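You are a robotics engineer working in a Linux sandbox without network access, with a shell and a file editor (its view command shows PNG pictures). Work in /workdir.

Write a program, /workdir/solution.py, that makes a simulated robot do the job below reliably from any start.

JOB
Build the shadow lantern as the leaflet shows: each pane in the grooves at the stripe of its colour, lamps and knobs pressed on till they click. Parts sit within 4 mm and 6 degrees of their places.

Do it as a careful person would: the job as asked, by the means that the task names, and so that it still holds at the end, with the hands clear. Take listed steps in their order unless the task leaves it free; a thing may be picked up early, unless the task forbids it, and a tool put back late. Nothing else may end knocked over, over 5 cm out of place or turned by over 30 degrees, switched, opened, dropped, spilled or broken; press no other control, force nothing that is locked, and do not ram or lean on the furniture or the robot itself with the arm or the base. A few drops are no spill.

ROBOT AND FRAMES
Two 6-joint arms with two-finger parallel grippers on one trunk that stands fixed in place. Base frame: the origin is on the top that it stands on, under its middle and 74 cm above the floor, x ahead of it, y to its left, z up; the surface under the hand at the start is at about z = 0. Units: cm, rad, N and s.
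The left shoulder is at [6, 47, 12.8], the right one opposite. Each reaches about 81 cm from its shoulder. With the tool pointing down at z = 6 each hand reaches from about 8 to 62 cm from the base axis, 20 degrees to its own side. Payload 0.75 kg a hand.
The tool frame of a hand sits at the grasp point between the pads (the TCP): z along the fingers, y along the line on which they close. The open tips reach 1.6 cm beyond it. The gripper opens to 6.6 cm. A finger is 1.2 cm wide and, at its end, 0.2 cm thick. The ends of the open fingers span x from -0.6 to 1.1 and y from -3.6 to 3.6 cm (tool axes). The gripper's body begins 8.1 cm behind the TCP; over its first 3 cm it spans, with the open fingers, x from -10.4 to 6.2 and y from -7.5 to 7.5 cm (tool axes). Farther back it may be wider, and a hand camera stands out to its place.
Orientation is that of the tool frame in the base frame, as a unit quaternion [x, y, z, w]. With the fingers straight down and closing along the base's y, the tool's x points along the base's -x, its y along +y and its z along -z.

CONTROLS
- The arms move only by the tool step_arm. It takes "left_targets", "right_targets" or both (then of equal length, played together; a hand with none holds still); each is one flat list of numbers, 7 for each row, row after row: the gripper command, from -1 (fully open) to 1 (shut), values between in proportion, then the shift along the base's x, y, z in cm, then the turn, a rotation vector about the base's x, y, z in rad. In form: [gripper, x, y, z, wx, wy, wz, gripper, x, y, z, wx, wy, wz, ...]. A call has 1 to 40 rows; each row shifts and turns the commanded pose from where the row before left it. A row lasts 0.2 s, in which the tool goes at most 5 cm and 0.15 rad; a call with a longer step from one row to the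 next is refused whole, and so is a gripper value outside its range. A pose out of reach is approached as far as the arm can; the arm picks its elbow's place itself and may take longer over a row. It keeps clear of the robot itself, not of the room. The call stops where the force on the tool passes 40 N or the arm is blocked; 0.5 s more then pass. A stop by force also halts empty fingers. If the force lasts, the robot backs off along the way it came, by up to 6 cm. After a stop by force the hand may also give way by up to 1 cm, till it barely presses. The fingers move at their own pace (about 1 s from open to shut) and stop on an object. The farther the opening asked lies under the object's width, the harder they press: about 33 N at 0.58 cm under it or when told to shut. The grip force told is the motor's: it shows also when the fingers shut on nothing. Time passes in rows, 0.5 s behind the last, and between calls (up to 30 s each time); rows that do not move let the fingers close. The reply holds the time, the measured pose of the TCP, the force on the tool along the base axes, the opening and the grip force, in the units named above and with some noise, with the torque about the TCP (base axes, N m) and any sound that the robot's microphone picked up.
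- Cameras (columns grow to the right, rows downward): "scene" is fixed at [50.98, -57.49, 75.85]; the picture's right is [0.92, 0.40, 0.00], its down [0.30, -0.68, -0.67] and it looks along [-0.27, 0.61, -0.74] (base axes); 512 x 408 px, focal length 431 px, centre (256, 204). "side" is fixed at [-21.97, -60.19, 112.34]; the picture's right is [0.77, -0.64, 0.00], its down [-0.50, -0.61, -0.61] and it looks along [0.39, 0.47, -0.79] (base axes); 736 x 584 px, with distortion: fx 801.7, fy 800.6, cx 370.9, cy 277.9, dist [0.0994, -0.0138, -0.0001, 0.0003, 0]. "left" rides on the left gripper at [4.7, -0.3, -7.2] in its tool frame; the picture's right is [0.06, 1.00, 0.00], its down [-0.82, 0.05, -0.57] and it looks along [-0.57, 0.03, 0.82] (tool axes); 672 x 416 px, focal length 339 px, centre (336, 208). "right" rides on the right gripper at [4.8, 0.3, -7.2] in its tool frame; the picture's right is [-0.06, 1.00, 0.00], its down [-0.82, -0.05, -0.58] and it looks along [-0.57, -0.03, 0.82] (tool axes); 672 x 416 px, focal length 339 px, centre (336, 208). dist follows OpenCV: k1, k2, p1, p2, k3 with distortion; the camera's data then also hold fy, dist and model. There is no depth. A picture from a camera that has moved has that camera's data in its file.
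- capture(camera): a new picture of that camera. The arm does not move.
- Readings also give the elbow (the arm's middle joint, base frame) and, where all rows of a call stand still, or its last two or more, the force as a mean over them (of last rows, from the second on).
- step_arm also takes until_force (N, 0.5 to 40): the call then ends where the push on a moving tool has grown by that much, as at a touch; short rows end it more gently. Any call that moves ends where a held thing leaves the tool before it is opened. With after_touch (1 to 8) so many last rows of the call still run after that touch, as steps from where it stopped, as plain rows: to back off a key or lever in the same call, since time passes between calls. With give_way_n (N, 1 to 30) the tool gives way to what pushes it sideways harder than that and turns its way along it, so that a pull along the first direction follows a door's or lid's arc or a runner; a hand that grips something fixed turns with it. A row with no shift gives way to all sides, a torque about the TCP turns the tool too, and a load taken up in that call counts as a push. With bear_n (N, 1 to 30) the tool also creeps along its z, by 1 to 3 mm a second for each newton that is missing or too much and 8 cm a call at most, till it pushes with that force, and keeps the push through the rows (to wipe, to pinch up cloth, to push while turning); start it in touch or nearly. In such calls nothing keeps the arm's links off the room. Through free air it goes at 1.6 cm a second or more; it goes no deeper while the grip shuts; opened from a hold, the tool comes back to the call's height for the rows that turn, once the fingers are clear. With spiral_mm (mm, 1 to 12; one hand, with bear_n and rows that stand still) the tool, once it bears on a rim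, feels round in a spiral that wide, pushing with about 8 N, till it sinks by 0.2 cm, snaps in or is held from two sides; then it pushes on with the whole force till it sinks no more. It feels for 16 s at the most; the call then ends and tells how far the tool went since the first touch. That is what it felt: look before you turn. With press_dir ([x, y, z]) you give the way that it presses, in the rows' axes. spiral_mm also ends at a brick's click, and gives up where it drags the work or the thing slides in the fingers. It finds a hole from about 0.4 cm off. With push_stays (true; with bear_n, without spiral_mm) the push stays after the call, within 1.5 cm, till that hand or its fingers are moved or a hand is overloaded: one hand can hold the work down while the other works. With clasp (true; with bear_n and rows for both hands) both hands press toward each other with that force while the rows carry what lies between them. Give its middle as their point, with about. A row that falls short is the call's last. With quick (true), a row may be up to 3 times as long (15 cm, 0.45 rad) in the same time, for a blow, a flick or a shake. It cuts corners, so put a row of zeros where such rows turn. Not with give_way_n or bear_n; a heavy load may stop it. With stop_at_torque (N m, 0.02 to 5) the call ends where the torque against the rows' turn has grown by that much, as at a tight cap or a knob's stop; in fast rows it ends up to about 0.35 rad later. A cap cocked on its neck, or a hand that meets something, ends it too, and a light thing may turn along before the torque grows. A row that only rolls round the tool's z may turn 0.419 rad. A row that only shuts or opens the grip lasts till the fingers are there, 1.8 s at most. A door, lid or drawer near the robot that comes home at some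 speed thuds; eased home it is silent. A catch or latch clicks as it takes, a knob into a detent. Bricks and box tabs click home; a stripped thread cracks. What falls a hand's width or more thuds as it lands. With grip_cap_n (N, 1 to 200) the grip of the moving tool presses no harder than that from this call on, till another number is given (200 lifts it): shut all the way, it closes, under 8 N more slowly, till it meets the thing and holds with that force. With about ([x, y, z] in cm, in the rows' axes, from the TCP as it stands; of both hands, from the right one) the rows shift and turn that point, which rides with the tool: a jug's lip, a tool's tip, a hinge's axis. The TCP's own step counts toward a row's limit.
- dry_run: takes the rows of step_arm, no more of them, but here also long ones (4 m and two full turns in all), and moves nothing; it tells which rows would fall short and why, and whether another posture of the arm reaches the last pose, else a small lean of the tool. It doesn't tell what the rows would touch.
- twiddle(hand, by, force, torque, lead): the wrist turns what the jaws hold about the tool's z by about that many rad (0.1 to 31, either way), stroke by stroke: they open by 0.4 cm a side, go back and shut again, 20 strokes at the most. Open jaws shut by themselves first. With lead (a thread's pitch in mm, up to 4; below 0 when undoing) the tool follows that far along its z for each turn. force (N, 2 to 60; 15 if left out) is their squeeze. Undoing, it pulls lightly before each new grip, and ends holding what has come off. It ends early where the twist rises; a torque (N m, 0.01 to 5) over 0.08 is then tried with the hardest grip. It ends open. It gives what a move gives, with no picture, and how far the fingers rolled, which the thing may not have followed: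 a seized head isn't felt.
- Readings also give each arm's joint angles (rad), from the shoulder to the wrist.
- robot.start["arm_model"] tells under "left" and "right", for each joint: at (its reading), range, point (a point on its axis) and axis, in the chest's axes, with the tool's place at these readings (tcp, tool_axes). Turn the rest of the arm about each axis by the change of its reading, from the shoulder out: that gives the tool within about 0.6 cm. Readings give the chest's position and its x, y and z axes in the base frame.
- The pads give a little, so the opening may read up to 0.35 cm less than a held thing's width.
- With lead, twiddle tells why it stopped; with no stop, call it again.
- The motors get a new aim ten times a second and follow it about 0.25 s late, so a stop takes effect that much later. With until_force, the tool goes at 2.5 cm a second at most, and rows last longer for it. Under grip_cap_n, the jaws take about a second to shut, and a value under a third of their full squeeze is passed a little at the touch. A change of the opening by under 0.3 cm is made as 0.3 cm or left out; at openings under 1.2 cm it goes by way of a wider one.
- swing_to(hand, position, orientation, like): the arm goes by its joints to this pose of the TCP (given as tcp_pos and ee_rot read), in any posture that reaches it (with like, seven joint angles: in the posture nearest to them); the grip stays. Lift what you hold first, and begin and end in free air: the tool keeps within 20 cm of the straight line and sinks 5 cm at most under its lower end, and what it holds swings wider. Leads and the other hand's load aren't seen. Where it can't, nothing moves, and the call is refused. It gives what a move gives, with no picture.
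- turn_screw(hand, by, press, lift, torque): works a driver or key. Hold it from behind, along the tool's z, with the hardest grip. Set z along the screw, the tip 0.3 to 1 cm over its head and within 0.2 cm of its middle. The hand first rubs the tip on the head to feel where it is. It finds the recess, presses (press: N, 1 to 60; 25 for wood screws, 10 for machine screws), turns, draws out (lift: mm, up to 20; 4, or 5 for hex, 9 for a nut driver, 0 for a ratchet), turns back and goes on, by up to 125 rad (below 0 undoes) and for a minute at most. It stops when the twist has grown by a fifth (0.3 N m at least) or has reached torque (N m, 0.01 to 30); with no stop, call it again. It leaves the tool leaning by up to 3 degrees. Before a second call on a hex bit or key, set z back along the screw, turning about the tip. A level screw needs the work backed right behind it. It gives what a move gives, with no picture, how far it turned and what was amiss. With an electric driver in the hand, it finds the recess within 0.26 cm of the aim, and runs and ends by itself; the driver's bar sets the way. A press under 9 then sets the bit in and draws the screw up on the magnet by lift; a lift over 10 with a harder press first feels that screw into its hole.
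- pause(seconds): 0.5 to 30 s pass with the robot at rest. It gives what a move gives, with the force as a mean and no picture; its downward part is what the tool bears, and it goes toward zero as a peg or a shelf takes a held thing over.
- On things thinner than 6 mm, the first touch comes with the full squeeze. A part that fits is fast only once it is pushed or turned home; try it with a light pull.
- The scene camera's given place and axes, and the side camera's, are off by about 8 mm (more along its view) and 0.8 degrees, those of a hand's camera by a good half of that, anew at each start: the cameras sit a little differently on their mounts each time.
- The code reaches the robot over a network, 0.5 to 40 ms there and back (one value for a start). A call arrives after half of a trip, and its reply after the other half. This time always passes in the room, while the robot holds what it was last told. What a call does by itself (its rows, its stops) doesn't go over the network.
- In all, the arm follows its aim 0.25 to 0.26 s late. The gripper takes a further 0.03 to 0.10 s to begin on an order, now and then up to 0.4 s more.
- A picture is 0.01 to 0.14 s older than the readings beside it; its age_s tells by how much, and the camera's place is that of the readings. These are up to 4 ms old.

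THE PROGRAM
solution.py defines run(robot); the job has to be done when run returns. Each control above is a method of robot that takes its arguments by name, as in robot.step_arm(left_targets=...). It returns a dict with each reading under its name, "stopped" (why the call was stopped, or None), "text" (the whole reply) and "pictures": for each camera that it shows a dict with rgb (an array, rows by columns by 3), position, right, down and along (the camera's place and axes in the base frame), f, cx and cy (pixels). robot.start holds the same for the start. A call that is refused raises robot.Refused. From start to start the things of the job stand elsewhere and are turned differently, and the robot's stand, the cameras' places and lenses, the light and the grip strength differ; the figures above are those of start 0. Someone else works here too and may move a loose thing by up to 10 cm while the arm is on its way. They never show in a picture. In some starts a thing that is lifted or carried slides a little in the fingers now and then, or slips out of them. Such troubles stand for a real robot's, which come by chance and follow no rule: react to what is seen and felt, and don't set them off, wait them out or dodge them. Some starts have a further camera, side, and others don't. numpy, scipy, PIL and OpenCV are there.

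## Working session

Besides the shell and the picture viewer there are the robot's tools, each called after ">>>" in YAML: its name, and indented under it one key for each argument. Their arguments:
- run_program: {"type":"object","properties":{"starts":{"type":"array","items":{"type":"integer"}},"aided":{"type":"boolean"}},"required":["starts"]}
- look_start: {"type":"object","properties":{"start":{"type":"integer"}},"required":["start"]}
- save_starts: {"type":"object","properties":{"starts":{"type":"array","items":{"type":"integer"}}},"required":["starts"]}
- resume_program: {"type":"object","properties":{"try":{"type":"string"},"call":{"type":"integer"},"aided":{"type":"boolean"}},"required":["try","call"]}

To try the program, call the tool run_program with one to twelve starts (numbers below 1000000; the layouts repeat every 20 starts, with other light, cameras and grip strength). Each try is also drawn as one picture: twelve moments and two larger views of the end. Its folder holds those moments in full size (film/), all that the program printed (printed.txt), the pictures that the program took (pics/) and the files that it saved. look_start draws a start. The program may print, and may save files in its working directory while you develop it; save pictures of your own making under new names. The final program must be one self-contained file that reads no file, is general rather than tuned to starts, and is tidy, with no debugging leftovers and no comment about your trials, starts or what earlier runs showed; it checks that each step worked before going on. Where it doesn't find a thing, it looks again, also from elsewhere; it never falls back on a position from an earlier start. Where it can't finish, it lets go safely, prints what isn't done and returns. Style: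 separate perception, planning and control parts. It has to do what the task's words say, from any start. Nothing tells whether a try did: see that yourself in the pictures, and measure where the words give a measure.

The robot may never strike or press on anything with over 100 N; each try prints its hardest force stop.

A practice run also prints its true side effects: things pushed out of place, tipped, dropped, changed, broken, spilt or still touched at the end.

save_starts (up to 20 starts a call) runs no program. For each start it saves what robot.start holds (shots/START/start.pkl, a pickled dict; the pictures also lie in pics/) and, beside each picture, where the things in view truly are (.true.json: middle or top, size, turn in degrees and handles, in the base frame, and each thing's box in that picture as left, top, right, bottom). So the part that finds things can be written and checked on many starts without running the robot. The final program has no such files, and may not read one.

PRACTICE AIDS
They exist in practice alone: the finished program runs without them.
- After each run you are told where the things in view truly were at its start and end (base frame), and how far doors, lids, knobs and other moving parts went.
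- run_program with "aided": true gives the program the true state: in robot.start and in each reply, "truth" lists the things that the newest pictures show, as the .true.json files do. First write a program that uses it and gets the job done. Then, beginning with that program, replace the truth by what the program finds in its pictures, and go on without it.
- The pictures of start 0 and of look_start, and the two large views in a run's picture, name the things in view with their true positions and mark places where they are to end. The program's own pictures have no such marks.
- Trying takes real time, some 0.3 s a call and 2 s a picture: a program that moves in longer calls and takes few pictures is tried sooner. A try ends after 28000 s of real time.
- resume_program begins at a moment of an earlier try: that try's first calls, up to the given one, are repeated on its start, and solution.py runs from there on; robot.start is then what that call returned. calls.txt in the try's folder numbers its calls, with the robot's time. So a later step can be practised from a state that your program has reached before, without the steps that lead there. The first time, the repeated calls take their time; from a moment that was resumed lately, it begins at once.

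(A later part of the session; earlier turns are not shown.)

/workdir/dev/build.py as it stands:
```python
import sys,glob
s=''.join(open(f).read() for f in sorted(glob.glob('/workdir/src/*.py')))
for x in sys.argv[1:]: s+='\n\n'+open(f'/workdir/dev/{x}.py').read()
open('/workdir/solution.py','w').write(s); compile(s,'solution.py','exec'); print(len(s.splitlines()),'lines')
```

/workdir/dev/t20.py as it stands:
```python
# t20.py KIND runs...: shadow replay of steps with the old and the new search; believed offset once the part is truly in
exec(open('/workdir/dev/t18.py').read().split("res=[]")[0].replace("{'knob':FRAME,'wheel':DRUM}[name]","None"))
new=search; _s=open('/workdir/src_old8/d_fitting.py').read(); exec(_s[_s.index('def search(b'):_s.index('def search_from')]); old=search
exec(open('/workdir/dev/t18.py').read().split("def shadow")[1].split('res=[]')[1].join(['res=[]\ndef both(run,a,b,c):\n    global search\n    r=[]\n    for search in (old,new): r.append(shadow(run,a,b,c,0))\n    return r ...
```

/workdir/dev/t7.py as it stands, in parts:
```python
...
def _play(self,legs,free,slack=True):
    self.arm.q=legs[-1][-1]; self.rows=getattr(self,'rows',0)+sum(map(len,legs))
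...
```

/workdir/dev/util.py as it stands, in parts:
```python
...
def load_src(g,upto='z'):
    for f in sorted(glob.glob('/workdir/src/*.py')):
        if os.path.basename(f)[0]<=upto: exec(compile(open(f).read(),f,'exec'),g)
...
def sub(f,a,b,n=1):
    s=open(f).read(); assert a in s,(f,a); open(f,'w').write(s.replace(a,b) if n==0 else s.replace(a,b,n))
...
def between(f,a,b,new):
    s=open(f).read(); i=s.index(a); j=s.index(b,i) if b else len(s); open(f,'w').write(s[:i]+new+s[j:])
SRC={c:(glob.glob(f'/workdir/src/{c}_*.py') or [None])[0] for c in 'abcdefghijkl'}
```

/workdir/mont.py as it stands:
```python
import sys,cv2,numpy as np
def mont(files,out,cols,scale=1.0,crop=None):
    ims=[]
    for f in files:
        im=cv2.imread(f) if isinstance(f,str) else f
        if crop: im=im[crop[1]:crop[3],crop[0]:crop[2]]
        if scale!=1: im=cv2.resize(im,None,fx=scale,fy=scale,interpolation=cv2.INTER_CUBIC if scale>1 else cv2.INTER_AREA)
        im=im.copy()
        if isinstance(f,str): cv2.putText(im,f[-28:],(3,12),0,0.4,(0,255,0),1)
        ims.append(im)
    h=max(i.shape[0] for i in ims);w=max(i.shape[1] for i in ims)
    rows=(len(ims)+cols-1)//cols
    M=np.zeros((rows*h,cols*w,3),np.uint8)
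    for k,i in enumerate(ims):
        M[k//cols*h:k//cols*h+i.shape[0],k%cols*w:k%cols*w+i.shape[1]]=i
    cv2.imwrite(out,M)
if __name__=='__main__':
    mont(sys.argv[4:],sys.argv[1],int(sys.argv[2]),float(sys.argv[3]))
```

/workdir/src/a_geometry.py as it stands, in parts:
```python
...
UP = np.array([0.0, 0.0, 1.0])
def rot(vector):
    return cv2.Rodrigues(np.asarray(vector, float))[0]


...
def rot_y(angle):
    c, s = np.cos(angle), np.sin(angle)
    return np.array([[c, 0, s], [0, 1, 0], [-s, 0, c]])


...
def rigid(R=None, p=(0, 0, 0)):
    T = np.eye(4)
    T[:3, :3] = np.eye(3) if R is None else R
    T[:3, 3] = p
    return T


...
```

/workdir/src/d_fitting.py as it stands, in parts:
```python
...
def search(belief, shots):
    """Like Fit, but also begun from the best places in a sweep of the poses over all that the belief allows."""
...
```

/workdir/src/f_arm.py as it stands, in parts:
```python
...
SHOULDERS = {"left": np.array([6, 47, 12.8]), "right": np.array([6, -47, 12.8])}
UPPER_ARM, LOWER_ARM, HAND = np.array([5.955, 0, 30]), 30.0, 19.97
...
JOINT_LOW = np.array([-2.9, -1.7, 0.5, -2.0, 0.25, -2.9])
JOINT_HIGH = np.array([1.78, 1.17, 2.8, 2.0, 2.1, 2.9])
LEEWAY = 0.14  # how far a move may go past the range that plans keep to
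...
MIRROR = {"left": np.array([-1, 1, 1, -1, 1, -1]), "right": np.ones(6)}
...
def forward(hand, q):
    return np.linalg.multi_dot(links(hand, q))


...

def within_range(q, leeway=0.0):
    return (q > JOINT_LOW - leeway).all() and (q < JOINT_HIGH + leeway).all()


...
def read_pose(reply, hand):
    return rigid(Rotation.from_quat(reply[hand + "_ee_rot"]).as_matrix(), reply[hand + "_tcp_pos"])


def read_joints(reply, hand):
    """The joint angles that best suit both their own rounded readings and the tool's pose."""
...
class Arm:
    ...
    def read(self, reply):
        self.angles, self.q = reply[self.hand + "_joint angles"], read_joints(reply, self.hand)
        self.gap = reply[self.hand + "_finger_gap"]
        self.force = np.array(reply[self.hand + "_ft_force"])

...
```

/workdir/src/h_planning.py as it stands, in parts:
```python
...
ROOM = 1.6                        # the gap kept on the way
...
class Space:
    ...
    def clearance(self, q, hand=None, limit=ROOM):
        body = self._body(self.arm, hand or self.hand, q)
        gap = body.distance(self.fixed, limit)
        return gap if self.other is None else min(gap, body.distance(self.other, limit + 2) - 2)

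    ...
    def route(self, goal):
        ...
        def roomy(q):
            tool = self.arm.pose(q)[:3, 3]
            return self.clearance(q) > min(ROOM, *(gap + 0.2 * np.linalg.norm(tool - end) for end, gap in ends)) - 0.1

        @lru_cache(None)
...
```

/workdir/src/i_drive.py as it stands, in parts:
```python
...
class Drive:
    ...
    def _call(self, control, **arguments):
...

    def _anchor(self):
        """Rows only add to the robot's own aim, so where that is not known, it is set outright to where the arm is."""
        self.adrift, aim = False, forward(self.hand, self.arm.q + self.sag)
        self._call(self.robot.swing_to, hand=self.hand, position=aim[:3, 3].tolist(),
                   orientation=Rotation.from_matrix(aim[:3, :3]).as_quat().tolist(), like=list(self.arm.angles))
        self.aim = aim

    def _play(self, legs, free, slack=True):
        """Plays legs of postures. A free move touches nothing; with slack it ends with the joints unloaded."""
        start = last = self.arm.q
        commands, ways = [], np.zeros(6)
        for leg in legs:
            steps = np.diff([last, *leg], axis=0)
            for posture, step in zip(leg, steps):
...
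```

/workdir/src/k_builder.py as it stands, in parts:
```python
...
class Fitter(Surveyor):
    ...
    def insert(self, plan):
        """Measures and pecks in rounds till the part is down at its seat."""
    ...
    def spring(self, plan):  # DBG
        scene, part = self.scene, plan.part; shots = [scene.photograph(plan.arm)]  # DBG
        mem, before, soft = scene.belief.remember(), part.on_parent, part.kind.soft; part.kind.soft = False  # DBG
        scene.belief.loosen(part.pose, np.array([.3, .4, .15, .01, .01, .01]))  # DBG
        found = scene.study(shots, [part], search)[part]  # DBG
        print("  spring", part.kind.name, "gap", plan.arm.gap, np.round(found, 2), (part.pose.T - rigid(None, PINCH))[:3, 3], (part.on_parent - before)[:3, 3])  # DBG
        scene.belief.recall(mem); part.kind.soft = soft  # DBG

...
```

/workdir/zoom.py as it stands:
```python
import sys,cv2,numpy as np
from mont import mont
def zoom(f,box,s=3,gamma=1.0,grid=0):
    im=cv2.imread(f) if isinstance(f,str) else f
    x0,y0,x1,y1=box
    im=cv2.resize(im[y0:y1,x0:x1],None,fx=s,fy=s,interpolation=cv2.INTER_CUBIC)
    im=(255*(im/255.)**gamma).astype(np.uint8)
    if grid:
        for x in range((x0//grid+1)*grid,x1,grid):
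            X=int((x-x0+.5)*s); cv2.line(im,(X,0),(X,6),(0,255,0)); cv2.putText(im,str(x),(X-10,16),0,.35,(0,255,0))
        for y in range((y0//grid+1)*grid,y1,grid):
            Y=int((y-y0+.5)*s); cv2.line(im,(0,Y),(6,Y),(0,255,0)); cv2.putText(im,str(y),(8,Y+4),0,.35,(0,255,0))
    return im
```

```bash
cd /workdir && cat > /tmp/flt.py <<'EOF'
import sys,re
n=0
for l in sys.stdin:
    m=re.search(r'shift \[(.*?)\] jumps (.*)',l); n+=1
    if not m or max(abs(float(x)) for x in m.group(1).split())>.4 or m.group(2)!='[0, 0]': print(l,end='')
print(n)
EOF
A=$(cd runs; ls -d 034* 036* 041*); (for k in lamp spindle drum wheel frame; do echo $k; dev/p dev/t20.py $k $A 2>&1 | python3 /tmp/flt.py; done > /tmp/k1.txt &  for k in post pane; do echo $k; dev/p dev/t20.py $k $A 2>&1 | python3 /tmp/flt.py; done > /tmp/k2.txt; wait); cat /tmp/k1.txt /tmp/k2.txt | cut -c1-130
```

```text
lamp
Traceback (most recent call last):
  File "/workdir/dev/t20.py", line 4, in <module>
    exec(open('/workdir/dev/t18.py').read().split("def shadow")[1].split('res=[]')[1].join(['res=[]\ndef both(run,a,b,c):\n    glo
    ~~~~^^^^^^^^^^^^^^^^^^^^^^^^^^^^^^^^^^^^^^^^^^^^^^^^^^^^^^^^^^^^^^^^^^^^^^^^^^^^^^^^^^^^^^^^^^^^^^^^^^^^^^^^^^^^^^^^^^^^^^^^^^
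  File "<string>", line 22, in <module>
TypeError: unsupported operand type(s) for -: 'NoneType' and 'NoneType'
6
spindle
034_start709 122 old [1.1 1.8] 0.133 new [1.1 1.8] 0.133 shift [0. 0.] jumps [1, 1]
rms old,new [1.09  1.088] max [2.097 2.097]
20
drum
rms old,new [0.72  0.715] max [1.253 1.253]
24
wheel
034_start701 200 old [-1.2 -0.4] 0.093 new [-1.2 -0.7] 0.094 shift [-0.1 -0.3] jumps [1, 0]
041_start803 204 old [-0.2 -0.8] 0.108 new [-0.1 -0.8] 0.108 shift [0. 0.] jumps [1, 1]
rms old,new [0.76  0.775] max [1.36  1.389]
22
frame
034_start704 508 old [-0.4  0.1] 0.098 new [-0.4  0.2] 0.098 shift [0.  0.1] jumps [1, 1]
036_start633 596 old [-0.6 -1.1] 0.089 new [-0.6 -1.1] 0.089 shift [0. 0.] jumps [1, 1]
036_start639 616 old [-0.9  0.2] 0.096 new [-0.9  0.2] 0.097 shift [0. 0.] jumps [1, 1]
041_start711 574 old [0.2 1.1] 0.093 new [0.4 1.6] 0.092 shift [0.2 0.6] jumps [1, 0]
rms old,new [0.757 0.792] max [1.552 1.649]
24
post
034_start700 289 old [ 0.3 -0.2] 0.088 new [ 0.3 -0.2] 0.088 shift [0. 0.] jumps [1, 1]
036_start639 278 old [ 0.4 -1.2] 0.126 new [ 0.6 -1.1] 0.126 shift [0.1 0.2] jumps [1, 1]
036_start646 248 old [-0.3  0.8] 0.145 new [-0.3  0.8] 0.145 shift [0. 0.] jumps [1, 1]
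041_start851 257 old [-0.6  0. ] 0.143 new [-0.6  0. ] 0.143 shift [0. 0.] jumps [1, 1]
rms old,new [0.712 0.716] max [1.838 1.838]
88
pane
034_start702 482 old [0.9 0.4] 0.156 new [0.9 0.4] 0.156 shift [0. 0.] jumps [1, 1]
036_start644 499 old [0. 0.] 0.193 new [ 0.2 -0.2] 0.193 shift [ 0.3 -0.1] jumps [1, 0]
036_start644 625 old [ 0.3 -0.7] 0.156 new [ 0.3 -0.8] 0.156 shift [0. 0.] jumps [1, 1]
036_start646 550 old [nan nan] 0.081 new [nan nan] 0.081 shift [0. 0.] jumps [1, 1]
041_start803 486 old [ 0.2 -0.6] 0.168 new [ 0.2 -0.6] 0.168 shift [-0.1  0. ] jumps [1, 1]
041_start818 424 old [ 0.1 -0.5] 0.143 new [ 0.5 -0.5] 0.145 shift [0.4 0. ] jumps [0, 1]
041_start818 514 old [-0.4 -1.1] 0.145 new [-0.4 -1.1] 0.145 shift [0. 0.] jumps [1, 1]
rms old,new [0.806 0.81 ] max [1.709 1.709]
90
```

```bash
cd /workdir && cat runs/043_start929/printed.txt; head -12 runs/043_start929/calls.txt | cut -c1-260; grep -n -i "reach\|block" runs/043_start929/calls.txt | cut -c1-200 | head; echo; head -8 runs/046_start931/calls.txt | cut -c1-260; dev/p - <<'EOF'
from util import *
seen={}
for f in sorted(glob.glob('runs/0[34]*/log.pkl')):
    s=int(f.split('start')[1].split('/')[0])
    if s%20 in seen and s%20 not in(9,11): continue
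    st,log=pickle.load(open(f,'rb'))
    if st['clock']>0: continue
    seen[s%20]=1; print(s,s%20,st['left_joint angles'],st['right_joint angles'],[e[0] for e in log if e[3].get('stopped') or 'out of reach' in e[3]['text']])
EOF
```

```text
Setback: the right arm was stopped (out of reach).
The lantern is built.
1 0.8 s swing_to
2 5.1 s step_arm
3 5.9 s swing_to
4 9.8 s step_arm
5 9.8 s capture
6 17.5 s step_arm
7 17.5 s capture
8 23.7 s step_arm
9 23.8 s capture
10 28.0 s step_arm
11 28.0 s capture
12 29.8 s step_arm

1 0.8 s swing_to
2 5.2 s step_arm
3 6.0 s swing_to
4 10.4 s step_arm
5 11.6 s swing_to
6 17.4 s step_arm
7 20.4 s step_arm
8 20.4 s capture
402 2 [0.871, 0.075, 0.0, 1.421, 0.0, 1.662, 0.866] [0.918, 0.337, 0.0, 1.148, 0.0, 1.67, 0.911] []
403 3 [0.646, -0.134, 0.0, 1.511, 0.0, 1.778, 0.642] [1.1, 0.578, 0.0, 0.756, 0.002, 1.824, 1.094] []
407 7 [0.38, 0.106, 0.0, 1.471, 0.0, 1.58, 0.379] [0.929, 0.396, 0.0, 1.061, 0.0, 1.705, 0.923] []
410 10 [0.717, 0.155, 0.0, 1.407, 0.0, 1.595, 0.714] [0.958, 0.567, 0.0, 0.78, 0.002, 1.813, 0.955] []
413 13 [0.859, -0.019, 0.0, 1.403, 0.0, 1.77, 0.855] [0.967, 0.635, 0.0, 0.656, 0.002, 1.869, 0.963] []
414 14 [0.862, 0.033, 0.0, 1.306, -0.002, 1.815, 0.859] [1.073, 0.457, 0.0, 0.778, 0.0, 1.922, 1.07] []
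416 16 [0.251, -0.012, 0.0, 1.433, -0.002, 1.738, 0.25] [1.1, 0.632, 0.0, 0.59, 0.0, 1.937, 1.096] []
417 17 [0.417, -0.36, 0.0, 1.805, -0.002, 1.709, 0.415] [0.002, -0.066, 0.0, 1.73, -0.003, 1.491, 0.002] []
418 18 [0.869, 0.061, 0.0, 1.415, 0.0, 1.681, 0.864] [0.92, 0.354, 0.0, 1.124, 0.0, 1.679, 0.915] []
419 19 [0.66, -0.058, 0.0, 1.401, 0.0, 1.813, 0.656] [1.119, 0.761, 0.0, 0.424, 0.002, 1.972, 1.114] [197]
0 0 [0.675, -0.009, 0.0, 1.435, -0.002, 1.728, 0.67] [1.068, 0.38, 0.0, 0.979, 0.0, 1.798, 1.063] []
501 1 [0.7, 0.087, 0.0, 1.492, 0.0, 1.578, 0.695] [0.96, 0.576, 0.0, 0.759, 0.0, 1.824, 0.955] []
505 5 [0.59, 0.028, 0.0, 1.452, -0.002, 1.677, 0.585] [0.946, 0.548, 0.0, 0.698, 0.0, 1.913, 0.942] [637]
508 8 [0.688, 0.042, 0.0, 1.447, 0.0, 1.667, 0.686] [1.114, 0.7, 0.0, 0.541, 0.002, 1.92, 1.108] []
511 11 [0.55, -0.119, 0.0, 1.4, -0.002, 1.873, 0.548] [1.087, 0.546, 0.0, 0.696, 0.002, 1.918, 1.082] []
604 4 [0.881, 0.15, 0.0, 1.328, 0.0, 1.679, 0.878] [1.066, 0.389, 0.0, 0.918, 0.002, 1.852, 1.061] [700]
606 6 [0.716, 0.15, 0.0, 1.414, 0.0, 1.597, 0.712] [0.955, 0.555, 0.0, 0.796, 0.002, 1.808, 0.953] []
609 9 [0.864, 0.033, 0.0, 1.389, 0.0, 1.735, 0.86] [0.934, 0.428, 0.0, 1.007, 0.0, 1.724, 0.93] [926, 935, 944, 953]
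612 12 [0.572, 0.079, 0.0, 1.504, -0.002, 1.576, 0.569] [0.956, 0.597, 0.0, 0.646, 0.0, 1.916, 0.951] [862]
615 15 [0.712, 0.138, 0.0, 1.431, 0.0, 1.588, 0.709] [0.932, 0.405, 0.0, 1.045, 0.0, 1.707, 0.927] []
709 9 [0.712, 0.129, 0.0, 1.44, -0.003, 1.59, 0.709] [0.934, 0.433, 0.0, 0.995, 0.0, 1.73, 0.929] []
631 11 [0.424, -0.171, 0.0, 1.543, -0.002, 1.784, 0.422] [1.112, 0.679, 0.0, 0.581, 0.002, 1.901, 1.108] []
651 11 [0.661, -0.08, 0.0, 1.696, 0.0, 1.541, 0.656] [0.002, -0.066, 0.0, 1.731, 0.0, 1.492, -0.003] []
711 11 [0.639, -0.175, 0.0, 1.548, 0.0, 1.78, 0.637] [1.122, 0.853, 0.0, 0.25, 0.002, 2.058, 1.119] []
809 9 [0.717, 0.157, 0.0, 1.401, 0.0, 1.599, 0.714] [0.937, 0.456, 0.0, 0.96, 0.0, 1.744, 0.934] [650]
831 11 [0.513, -0.002, 0.0, 1.606, -0.002, 1.553, 0.51] [0.974, 0.674, 0.0, 0.588, 0.002, 1.897, 0.969] []
851 11 [0.637, -0.15, 0.0, 1.393, -0.002, 1.911, 0.635] [0.002, -0.066, 0.0, 1.731, 0.0, 1.492, -0.003] []
```

```bash
cd /workdir && grep -n swing_to runs/043_start929/calls.txt; wc -l runs/043_start929/calls.txt; dev/p - <<'EOF'
from util import *
st,log=pickle.load(open('runs/041_start809/log.pkl','rb'))
for e in log[645:654]:
    r=e[3]; print(e[0],e[1],len(e[2].get('right_targets',[]))//7,len(e[2].get('left_targets',[]))//7,r.get('left_joint angles'),r.get('right_joint angles'),r.get('stopped'))
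print(log[649][3]['text'][:900])
EOF
grep -n -B6 -A6 "Setback" runs/041_start809/out.txt | cut -c1-250
```

```text
1:1 0.8 s swing_to
3:3 5.9 s swing_to
600:600 1212.3 s swing_to
701 runs/043_start929/calls.txt
646 step_arm 0 8 [1.34, 0.595, 0.0, 0.862, 0.007, 1.405, 0.18] [0.637, 0.482, 0.0, 1.086, 0.747, 2.037, -1.955] None
647 step_arm 0 8 [1.34, 0.592, 0.0, 0.763, 0.01, 1.503, 0.175] [0.637, 0.482, 0.0, 1.086, 0.747, 2.037, -1.955] None
648 capture 0 0 None None None
649 capture 0 0 None None None
650 step_arm 33 0 [1.339, 0.592, 0.0, 0.761, 0.01, 1.504, 0.175] [0.635, -0.993, 0.0, 1.82, 0.274, 1.892, -0.337] None
651 step_arm 0 17 [1.204, -0.525, 0.0, 2.037, 0.051, 1.114, -0.01] [0.651, -0.993, 0.0, 1.822, 0.269, 1.888, -0.333] None
652 swing_to 0 0 [1.204, -0.525, 0.0, 2.037, 0.051, 1.114, -0.01] [0.677, -1.014, 0.0, 1.822, 0.253, 1.878, -0.293] None
653 step_arm 11 0 [1.204, -0.525, 0.0, 2.037, 0.051, 1.114, -0.01] [1.058, -0.799, 0.0, 2.203, 0.079, 1.29, -0.031] None
654 step_arm 0 12 [0.86, -0.22, 0.0, 2.318, 0.047, 0.967, 0.178] [1.058, -0.803, 0.0, 2.203, 0.079, 1.286, -0.033] None
clock: 1290.3
left_tcp_pos: [18.78, -8.11, 21.71]
left_ee_rot: [0.544, 0.827, -0.101, 0.1]
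left_ft_force: [-0.9, 0.0, 0.0]
left_ft_torque: [-0.06, -0.07, 0.01]
left_finger_gap: 4.71
left_finger_force: 0.1
left_joint angles: [1.339, 0.592, 0.0, 0.761, 0.01, 1.504, 0.175]
left_elbow: [11.0, 25.92, 34.4]
right_tcp_pos: [9.35, -38.14, 36.8]
right_ee_rot: [-0.514, 0.824, 0.147, 0.188]
right_ft_force: [0.4, -0.6, 1.6]
right_ft_torque: [-0.04, 0.09, 0.02]
right_finger_gap: 6.6
right_finger_force: 0.1
right_joint angles: [0.635, -0.993, 0.0, 1.82, 0.274, 1.892, -0.337]
right_elbow: [-11.6, -59.99, 34.2]
right hand out of reach, approached as far as the arm can: row 23 (row 23: the arm can't take that pose from this posture; short by 0.7 cm and 0.017 rad)
right joints allow a turn about the tool's z of: [3.665, -3.491]
chest position: [-0.01, -0.01, 12.79]
chest axes: [[1.0, 0.0, 0.0], [0.0, 1.0,
```

```bash
cd /workdir && cat dev/t7.py; dev/p - <<'EOF'
from util import *
load_src(globals())
def radius(q): return np.linalg.norm(UPPER_ARM)*np.sin(q[1]+np.arctan2(UPPER_ARM[0],UPPER_ARM[2]))+30*np.sin(q[1]+q[2])
for f in sorted(glob.glob('runs/03[2-9]*/log.pkl')+glob.glob('runs/04*/log.pkl')):
    st,log=pickle.load(open(f,'rb')); prev=st; out=[]
    for n,nm,kw,r in log:
        if nm=='capture': continue
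        for h in SHOULDERS:
            rows=kw.get(h+'_targets')
            if rows and len(rows)>21:
                T=read_pose(prev,h); lo=99
                for row in np.reshape(rows,(-1,7)):
                    T=rigid(rot(row[4:])@T[:3,:3],T[:3,3]+row[1:4]); w=T[:3,3]-HAND*T[:3,2]-SHOULDERS[h]; lo=min(lo,np.hypot(*w[:2]))
                bad=bool(r['stopped']) or 'out of reach' in r['text']
                if lo<6 or bad: out.append((n,h,round(lo,1),'STOP' if bad else ''))
        prev=r
    if out: print(f[5:17],out)
EOF
```

```text
from util import *; load_all(globals())
import time,traceback
exec(open('dev/t3.py').read().split("if __name__")[0].split('\n',1)[1])
# kinematic rehearsal of the whole job: perfect arms, no pictures
def mark(*a): pass
def _play(self,legs,free,slack=True):
    self.arm.q=legs[-1][-1]; self.rows=getattr(self,'rows',0)+sum(map(len,legs))
Drive._play=_play; Drive._anchor=Drive.learn=lambda s:None; Drive.relax=lambda s:None
def _push(s,*a): s.sounds.append('snap')
Drive.push=_push
def _fingers(s,gap,squeeze=200): s.arm.gap=gap or CUR.width-.1
Drive.fingers=_fingers
Scene.photograph=lambda s,arm: s._shot(arm.lens,arm,{e:e.stance() for e in s.arms.values()})
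def _study(s,shots,subjects,method=None):
    s.stage(shots,subjects); b=s.belief; I=np.zeros_like(b.cov); n={t:0 for t in subjects}
    for c in contours_of(shots):
        link=b.sensitivity(c.shot.chain,c.item.chain); I+=link.T@c.evidence(np.full(len(c),.8))[0]@link; n[c.item.owner]+=len(c)
    b.cov=b.informed(I); return {t:(1.0*(k>0),k) for t,k in n.items()}
Scene.study=_study
def rehearse(n,verbose=False):
    global CUR
    sc=true_scene(n); job=Builder(sc.robot); job.scene=sc; arms=list(sc.arms.values()); job.drives={a:Drive(None,a,arms) for a in arms}
    out=[]; so=sys.stdout; t0=time.time()
    for a in arms: job.rest(a); sc.study([sc.photograph(a)],[sc.base,a])
    for kind,seat in job.agenda():
        CUR=kind; buf=_io.StringIO(); sys.stdout=buf
        try:
            job.plan=None; job.install(kind,seat); d=re.findall(r'doubt ([\d.]+)',buf.getvalue()); out.append(f"{kind.name[:2]}{len(d)}:{d[-1][1:4]}"+'!'*buf.getvalue().count('no way'))
        except Setback as e:
            out.append(f'[{kind.name}: {e} @{[f.name for f in traceback.extract_tb(e.__traceback__)][2:4]}]')
            if verbose: sys.stdout=so; print(buf.getvalue()); return job
            part=next((t for a in arms for t in sc.on(a)),None) or next(t for t in sc.things if t.kind is kind and t.parent is not sc.base)
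            sc.put(part,seat,spread(.05,.05,.2,.3),sc.base); job.seated.append(part)
            for a in arms: a.q=viewpoint(a,job.site(),0,28,43)
        sys.stdout=so
        if os.environ.get('V'): print(*[l for l in buf.getvalue().splitlines() if re.search(os.environ['V'],l)],sep='\n')
    print(n,sc.base.T[:2,3],round(np.degrees(yaw_of(sc.base.T))),' '.join(out),round(time.time()-t0),flush=True)
if __name__=='__main__':
    for n in map(int,sys.argv[1:]): rehearse(n)
032_start501 [(207, 'right', np.float64(1.5), ''), (211, 'right', np.float64(1.1), ''), (542, 'right', np.float64(1.3), ''), (557, 'right', np.float64(1.4), '')]
032_start505 [(571, 'right', np.float64(0.9), ''), (637, 'right', np.float64(0.1), 'STOP'), (641, 'right', np.float64(1.7), ''), (653, 'right', np.float64(0.2), ''), (655, 'right', np.float64(0.2), '')]
032_start508 [(253, 'right', np.float64(0.3), '')]
032_start511 [(620, 'right', np.float64(5.7), '')]
033_start602 [(130, 'right', np.float64(0.2), ''), (132, 'right', np.float64(0.3), ''), (133, 'right', np.float64(0.8), ''), (141, 'right', np.float64(0.1), ''), (143, 'right', np.float64(0.5), ''), (145, 'right', np.float64(4.0), '')]
033_start604 [(81, 'right', np.float64(0.6), ''), (83, 'right', np.float64(1.2), ''), (700, 'left', np.float64(22.7), 'STOP')]
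033_start606 [(131, 'right', np.float64(5.5), '')]
033_start609 [(90, 'right', np.float64(1.2), ''), (92, 'right', np.float64(1.1), ''), (105, 'right', np.float64(1.3), ''), (107, 'right', np.float64(1.2), ''), (115, 'right', np.float64(3.5), ''), (117, 'right', np.float64(3.9), ''), (908, 'left', np.float64(5.4), ''), (910, 'left', np.float64(5.9), ''), (926, 'left', np.float64(5.7), 'STOP'), (935, 'left', np.float64(5.8), 'STOP'), (944, 'left', np.float64(5.7), 'STOP'), (953, 'left', np.float64(5.7), 'STOP')]
033_start612 [(68, 'right', np.float64(5.3), ''), (70, 'right', np.float64(6.0), ''), (862, 'left', np.float64(50.2), 'STOP')]
033_start615 [(83, 'right', np.float64(1.4), ''), (85, 'right', np.float64(2.0), ''), (102, 'right', np.float64(1.4), ''), (104, 'right', np.float64(1.8), ''), (186, 'right', np.float64(1.7), ''), (188, 'right', np.float64(1.8), ''), (190, 'right', np.float64(2.1), ''), (198, 'right', np.float64(1.7), ''), (200, 'right', np.float64(2.1), ''), (202, 'right', np.float64(5.3), ''), (470, 'right', np.float64(1.9), ''), (675, 'right', np.float64(1.8), ''), (701, 'right', np.float64(1.9), '')]
034_start700 [(578, 'right', np.float64(5.9), ''), (594, 'right', np.float64(5.9), '')]
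034_start702 [(600, 'right', np.float64(0.2), '')]
034_start707 [(263, 'right', np.float64(0.4), ''), (277, 'right', np.float64(0.5), ''), (319, 'right', np.float64(0.6), ''), (598, 'right', np.float64(0.1), 'STOP'), (602, 'right', np.float64(1.2), '')]
035_start633 [(45, 'right', np.float64(2.7), ''), (47, 'right', np.float64(3.1), '')]
035_start635 [(267, 'right', np.float64(1.6), ''), (269, 'right', np.float64(1.3), ''), (272, 'right', np.float64(1.2), ''), (289, 'right', np.float64(1.1), ''), (645, 'left', np.float64(0.2), ''), (647, 'left', np.float64(0.7), '')]
035_start637 [(745, 'left', np.float64(5.7), ''), (747, 'left', np.float64(5.8), '')]
035_start639 [(85, 'right', np.float64(5.3), ''), (165, 'right', np.float64(30.8), 'STOP'), (619, 'left', np.float64(51.2), 'STOP'), (707, 'right', np.float64(0.6), 'STOP'), (710, 'right', np.float64(0.3), '')]
036_start633 [(696, 'left', np.float64(3.6), ''), (698, 'left', np.float64(3.9), '')]
036_start639 [(45, 'right', np.float64(0.6), ''), (47, 'right', np.float64(0.8), ''), (59, 'right', np.float64(4.0), ''), (61, 'right', np.float64(4.3), '')]
036_start642 [(124, 'right', np.float64(2.2), ''), (126, 'right', np.float64(2.4), ''), (127, 'right', np.float64(2.9), '')]
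036_start644 [(809, 'left', np.float64(5.9), '')]
037_start650 [(393, 'right', np.float64(2.9), ''), (395, 'right', np.float64(2.9), ''), (699, 'right', np.float64(3.2), '')]
041_start711 [(648, 'right', np.float64(5.3), ''), (650, 'right', np.float64(5.4), '')]
041_start809 [(614, 'right', np.float64(0.2), ''), (629, 'right', np.float64(0.3), ''), (650, 'right', np.float64(0.1), 'STOP'), (653, 'right', np.float64(0.4), '')]
```

```bash
cd /workdir && (dev/p dev/t7.py 0 1 2 3 4 5 6 7 8 9 > /tmp/old_a.txt 2>&1 & dev/p dev/t7.py 10 11 12 13 14 15 16 17 18 19 > /tmp/old_b.txt 2>&1; wait); cat /tmp/old_a.txt /tmp/old_b.txt | cut -c1-250
```

```text
0 [31.1 -4.4] 171 la3:.02 la3:.02 sp3:.02 dr4:.06 va5:.06 po4:.03 po4:.02! po3:.03 po3:.02 re5:.07 ye5:.08 ye5:.06 re5:.08 to4:.04 kn3:.04 kn3:.04 kn3:.04 kn3:.04 28
1 [19.8 -4.7] -4 la3:.02 la3:.02 sp3:.02 dr4:.07 va5:.06 po4:.02 po4:.03 po3:.02 po3:.03 re5:.07 ye5:.06 ye5:.07 re5:.06 to5:.04 kn3:.04 kn3:.04 kn3:.04 kn3:.04 29
2 [25.2 -3.9] -95 la3:.02 la3:.02 sp3:.02 dr4:.06 va5:.07 po4:.03 po3:.03 po3:.02 po2:.04 ye5:.08 re5:.04 re5:.04 ye5:.07 to5:.04 kn4:.03 kn4:.04 kn3:.04 kn3:.05!! 31
3 [36.1 -0.7] 0 la3:.02 la3:.02 sp3:.02 dr4:.07 va5:.06 po5:.02 po4:.03 po3:.03 po3:.02 re6:.07 ye5:.06 ye5:.04 re5:.08 to5:.05 kn3:.04 kn3:.04 kn3:.04 kn3:.04 25
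4 [19.1 -6.3] -92 la3:.02 la3:.02 sp3:.02 dr4:.07 va5:.07 po4:.02 po4:.03 po3:.02 po3:.02 ye5:.07 re5:.04 re5:.05 ye5:.05 to5:.04 kn4:.03 kn3:.05 kn3:.04 kn3:.05 28
5 [20.4 -4.9] -89 la3:.02 la3:.02 sp3:.02 dr4:.07 va5:.07 po4:.03 po3:.03 po3:.02 po3:.03 ye5:.07 re5:.04 re5:.05 ye5:.06 to5:.04 kn3:.05 kn3:.05 kn3:.04 kn3:.05 27
6 [30.9 -5.6] -178 la3:.02 la3:.02 sp3:.02 dr4:.06 va6:.06 po5:.02 po4:.02 po3:.03 po3:.02 re5:.08 ye5:.05 ye5:.04 re5:.07 to4:.04 kn3:.04 kn3:.04 kn3:.04 kn3:.04 27
7 [25.9 -4.1] -85 la3:.02 la3:.02 sp3:.02 dr4:.07 va5:.07 po5:.03 po3:.04!! po3:.02 po3:.02! ye5:.07 re5:.04 re5:.04 ye5:.07 to4:.04 kn3:.04 kn3:.05 kn3:.04 kn4:.03! 30
8 [30.6  0.2] -8 la3:.02 la3:.02 sp3:.02 dr4:.06 va5:.07 po4:.03 po3:.02 po3:.02 po3:.02 re5:.07 ye5:.04 ye5:.04 re5:.08 to4:.04 kn3:.04 kn3:.04 kn3:.04!!!! kn3:.04 27
9 [24.5 -5. ] -8 la3:.02 la3:.02 sp3:.02 dr4:.07 va5:.07 po4:.02 po4:.03 po3:.02 po3:.02 re5:.08 ye5:.07 ye5:.07 re5:.06 to5:.04 kn3:.04 kn3:.04 kn3:.04 kn4:.04! 29
10 [27.  -5.2] -96 la3:.02 la3:.02 sp3:.02 dr4:.06 va6:.06 po4:.03 po3:.04!! po3:.03 po3:.02! ye5:.08 re5:.05 re5:.05 ye5:.07 to5:.04 kn4:.03 kn4:.04 kn3:.04 kn3:.04 31
11 [22.1 -0.6] -98 la3:.02 la3:.02 sp3:.02 dr4:.06 va5:.07 po3:.03 po3:.02 po3:.03 po3:.02 ye5:.05 re5:.04 re5:.04 ye5:.06 to5:.04 kn4:.04 kn3:.06 kn3:.05 kn3:.05 30
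12 [28.1 -4.3] -102 la3:.02 la3:.02 sp3:.02 dr4:.07 va6:.06 po5:.02! po3:.05!!!! po3:.03 po2:.04 ye5:.07 re5:.08 re5:.08 ye5:.08 to5:.05! kn4:.03 kn3:.05 kn3:.04 kn3:.04 31
13 [21.  -5.6] -80 la3:.02 la3:.02 sp3:.02 dr4:.07 va5:.06 po4:.03 po4:.03 po2:.03 po3:.02 ye5:.07 re5:.06 re5:.07 ye5:.05 to4:.03 kn3:.04 kn4:.04 kn3:.04 kn3:.04 27
14 [25.2 -1.2] -90 la3:.02 la3:.02 sp3:.02 dr4:.06 va5:.07 po4:.02 po3:.02 po3:.03 po3:.02 ye5:.07 re5:.04 re5:.04 ye5:.07 to5:.04 kn3:.04 kn4:.04 kn3:.04 kn3:.04 29
15 [19.3 -4.7] -96 la3:.02 la3:.02 sp3:.02 dr4:.07 va5:.07 po4:.02 po4:.03 po3:.02 po3:.03 ye5:.07 re5:.04 re5:.04 ye5:.06 to4:.04 kn4:.04 kn3:.05 kn3:.04 kn3:.05 29
16 [22.3 -0.4] -18 la3:.02 la3:.02 sp3:.02 dr4:.06 va5:.07 po4:.03 po3:.02 po3:.03 po3:.02 re5:.06 ye5:.04 ye5:.05 re5:.04 to4:.04 kn3:.04 kn3:.04 kn3:.05 kn3:.05 26
17 [16.1  0.5] -83 la3:.02 la3:.02 sp3:.02 dr4:.07 va5:.06 po3:.02 po3:.02 po3:.04 po3:.02 ye5:.10 re5:.04 re5:.05 ye5:.05 to5:.04 kn3:.06!! kn4:.05 kn3:.04 kn3:.04 30
18 [22.9 -5.7] -95 la3:.02 la3:.02 sp3:.02 dr4:.07 va5:.07 po5:.02 po4:.03 po3:.02 po3:.02 ye5:.07 re5:.04 re5:.04 ye5:.06 to5:.04 kn4:.03 kn4:.04 kn3:.04 kn3:.05 28
19 [31.  -0.2] 94 la3:.02 la3:.02 sp3:.02 dr4:.07 va5:.06 po5:.03 po4:.02 po3:.02 po3:.02 ye5:.05 re5:.05 re5:.04 ye5:.07 to5:.04 kn3:.05 kn3:.05 kn4:.05 kn3:.04 27
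```

```bash
cd /workdir && dev/p - <<'EOF'
from util import *
sub(SRC['f'],'''def within_range(q, leeway=0.0):
    return (q > JOINT_LOW - leeway).all() and (q < JOINT_HIGH + leeway).all()
''','''def outreach(q):
    """How far the wrist is from the axis of the swing; on that axis, a pose no longer tells the arm how to swing."""
    return (rot_y(q[1]) @ (UPPER_ARM + rot_y(q[2]) @ UP * LOWER_ARM))[0]


def within_range(q, leeway=0.0):
    return (q > JOINT_LOW - leeway).all() and (q < JOINT_HIGH + leeway).all() and outreach(q) > 3 - 10 * leeway
''')
sub(SRC['h'],'''            return self.clearance(q) > min(ROOM, *(gap + 0.2 * np.linalg.norm(tool - end) for end, gap in ends)) - 0.1
''','''            needed = min(ROOM, *(gap + 0.2 * np.linalg.norm(tool - end) for end, gap in ends)) - 0.1
            return outreach(q) > 1.5 and self.clearance(q) > needed
''')
between(SRC['i'],'    def _anchor(self):','    def _play(','''    def _anchor(self):
        """Rows only add to the robot's own aim, so where that is not known, it is set outright to where the arm is.

        A straight elbow is bent a little on the way, lest it fold the wrong way later.
        """
        q = self.arm.q + self.sag + max(0, JOINT_LOW[2] - LEEWAY - self.arm.q[2]) * np.array([0, -0.5, 1, 0, -0.5, 0])
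        self.adrift, aim = False, forward(self.hand, q)
        self._call(self.robot.swing_to, hand=self.hand, position=aim[:3, 3].tolist(),
                   orientation=Rotation.from_matrix(aim[:3, :3]).as_quat().tolist(),
                   like=np.insert(q * MIRROR[self.hand], 2, 0).tolist())
        self.aim = aim

''')
sub(SRC['f'],'''        self.angles, self.q = reply[self.hand + "_joint angles"], read_joints(reply, self.hand)
        self.gap = reply[self.hand + "_finger_gap"]
''','''        self.q, self.gap = read_joints(reply, self.hand), reply[self.hand + "_finger_gap"]
''')
EOF
grep -n "angles" src/*.py; (dev/p dev/t7.py 0 1 2 3 4 5 6 7 8 9 > /tmp/new_a.txt 2>&1 & dev/p dev/t7.py 10 11 12 13 14 15 16 17 18 19 > /tmp/new_b.txt 2>&1; wait); diff <(cat /tmp/old_a.txt /tmp/old_b.txt | sed 's/ [0-9]*$//') <(cat /tmp/new_a.txt /tmp/new_b.txt | sed 's/ [0-9]*$//') | cut -c1-250
```

```text
src/a_geometry.py:21:# Geometry: rigid transforms are 4 x 4 matrices; lengths are in cm, angles in rad
src/f_arm.py:41:    """The joint angles for a pose, with the elbow up; None where it is out of reach."""
src/f_arm.py:76:    """The joint angles that best suit both their own rounded readings and the tool's pose."""
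src/f_arm.py:77:    q = np.delete(reply[hand + "_joint angles"], 2) * MIRROR[hand]
```

```bash
cd /workdir && dev/p - <<'EOF'
from util import *
between(SRC['k'],'        self.spring(plan)  # DBG','    def back_off','\n')
EOF
grep -n -A8 "def let_go" src/k_builder.py; python3 dev/build.py harness x_exp; df -h /workdir | tail -1; du -sh runs
```

```text
241:    def let_go(self, plan):
242-        """Opens wide: the hand may spring aside once it is free, and a finger that rubs would lift the part."""
243-        drive = self.drives[plan.arm]
244-        drive.relax()
245-        drive.fingers(widest_release(self.scene, plan))
246-
247-    def back_off(self, arm):
248-        """Draws the open fingers off a part, and then as far back as the arm reaches."""
249-        near, *far = (backed(arm.pose(), way) for way in (2, 5, 4, 3))
2451 lines
/dev/vda        252G   12G   70G  14% /
9.6G	runs
```

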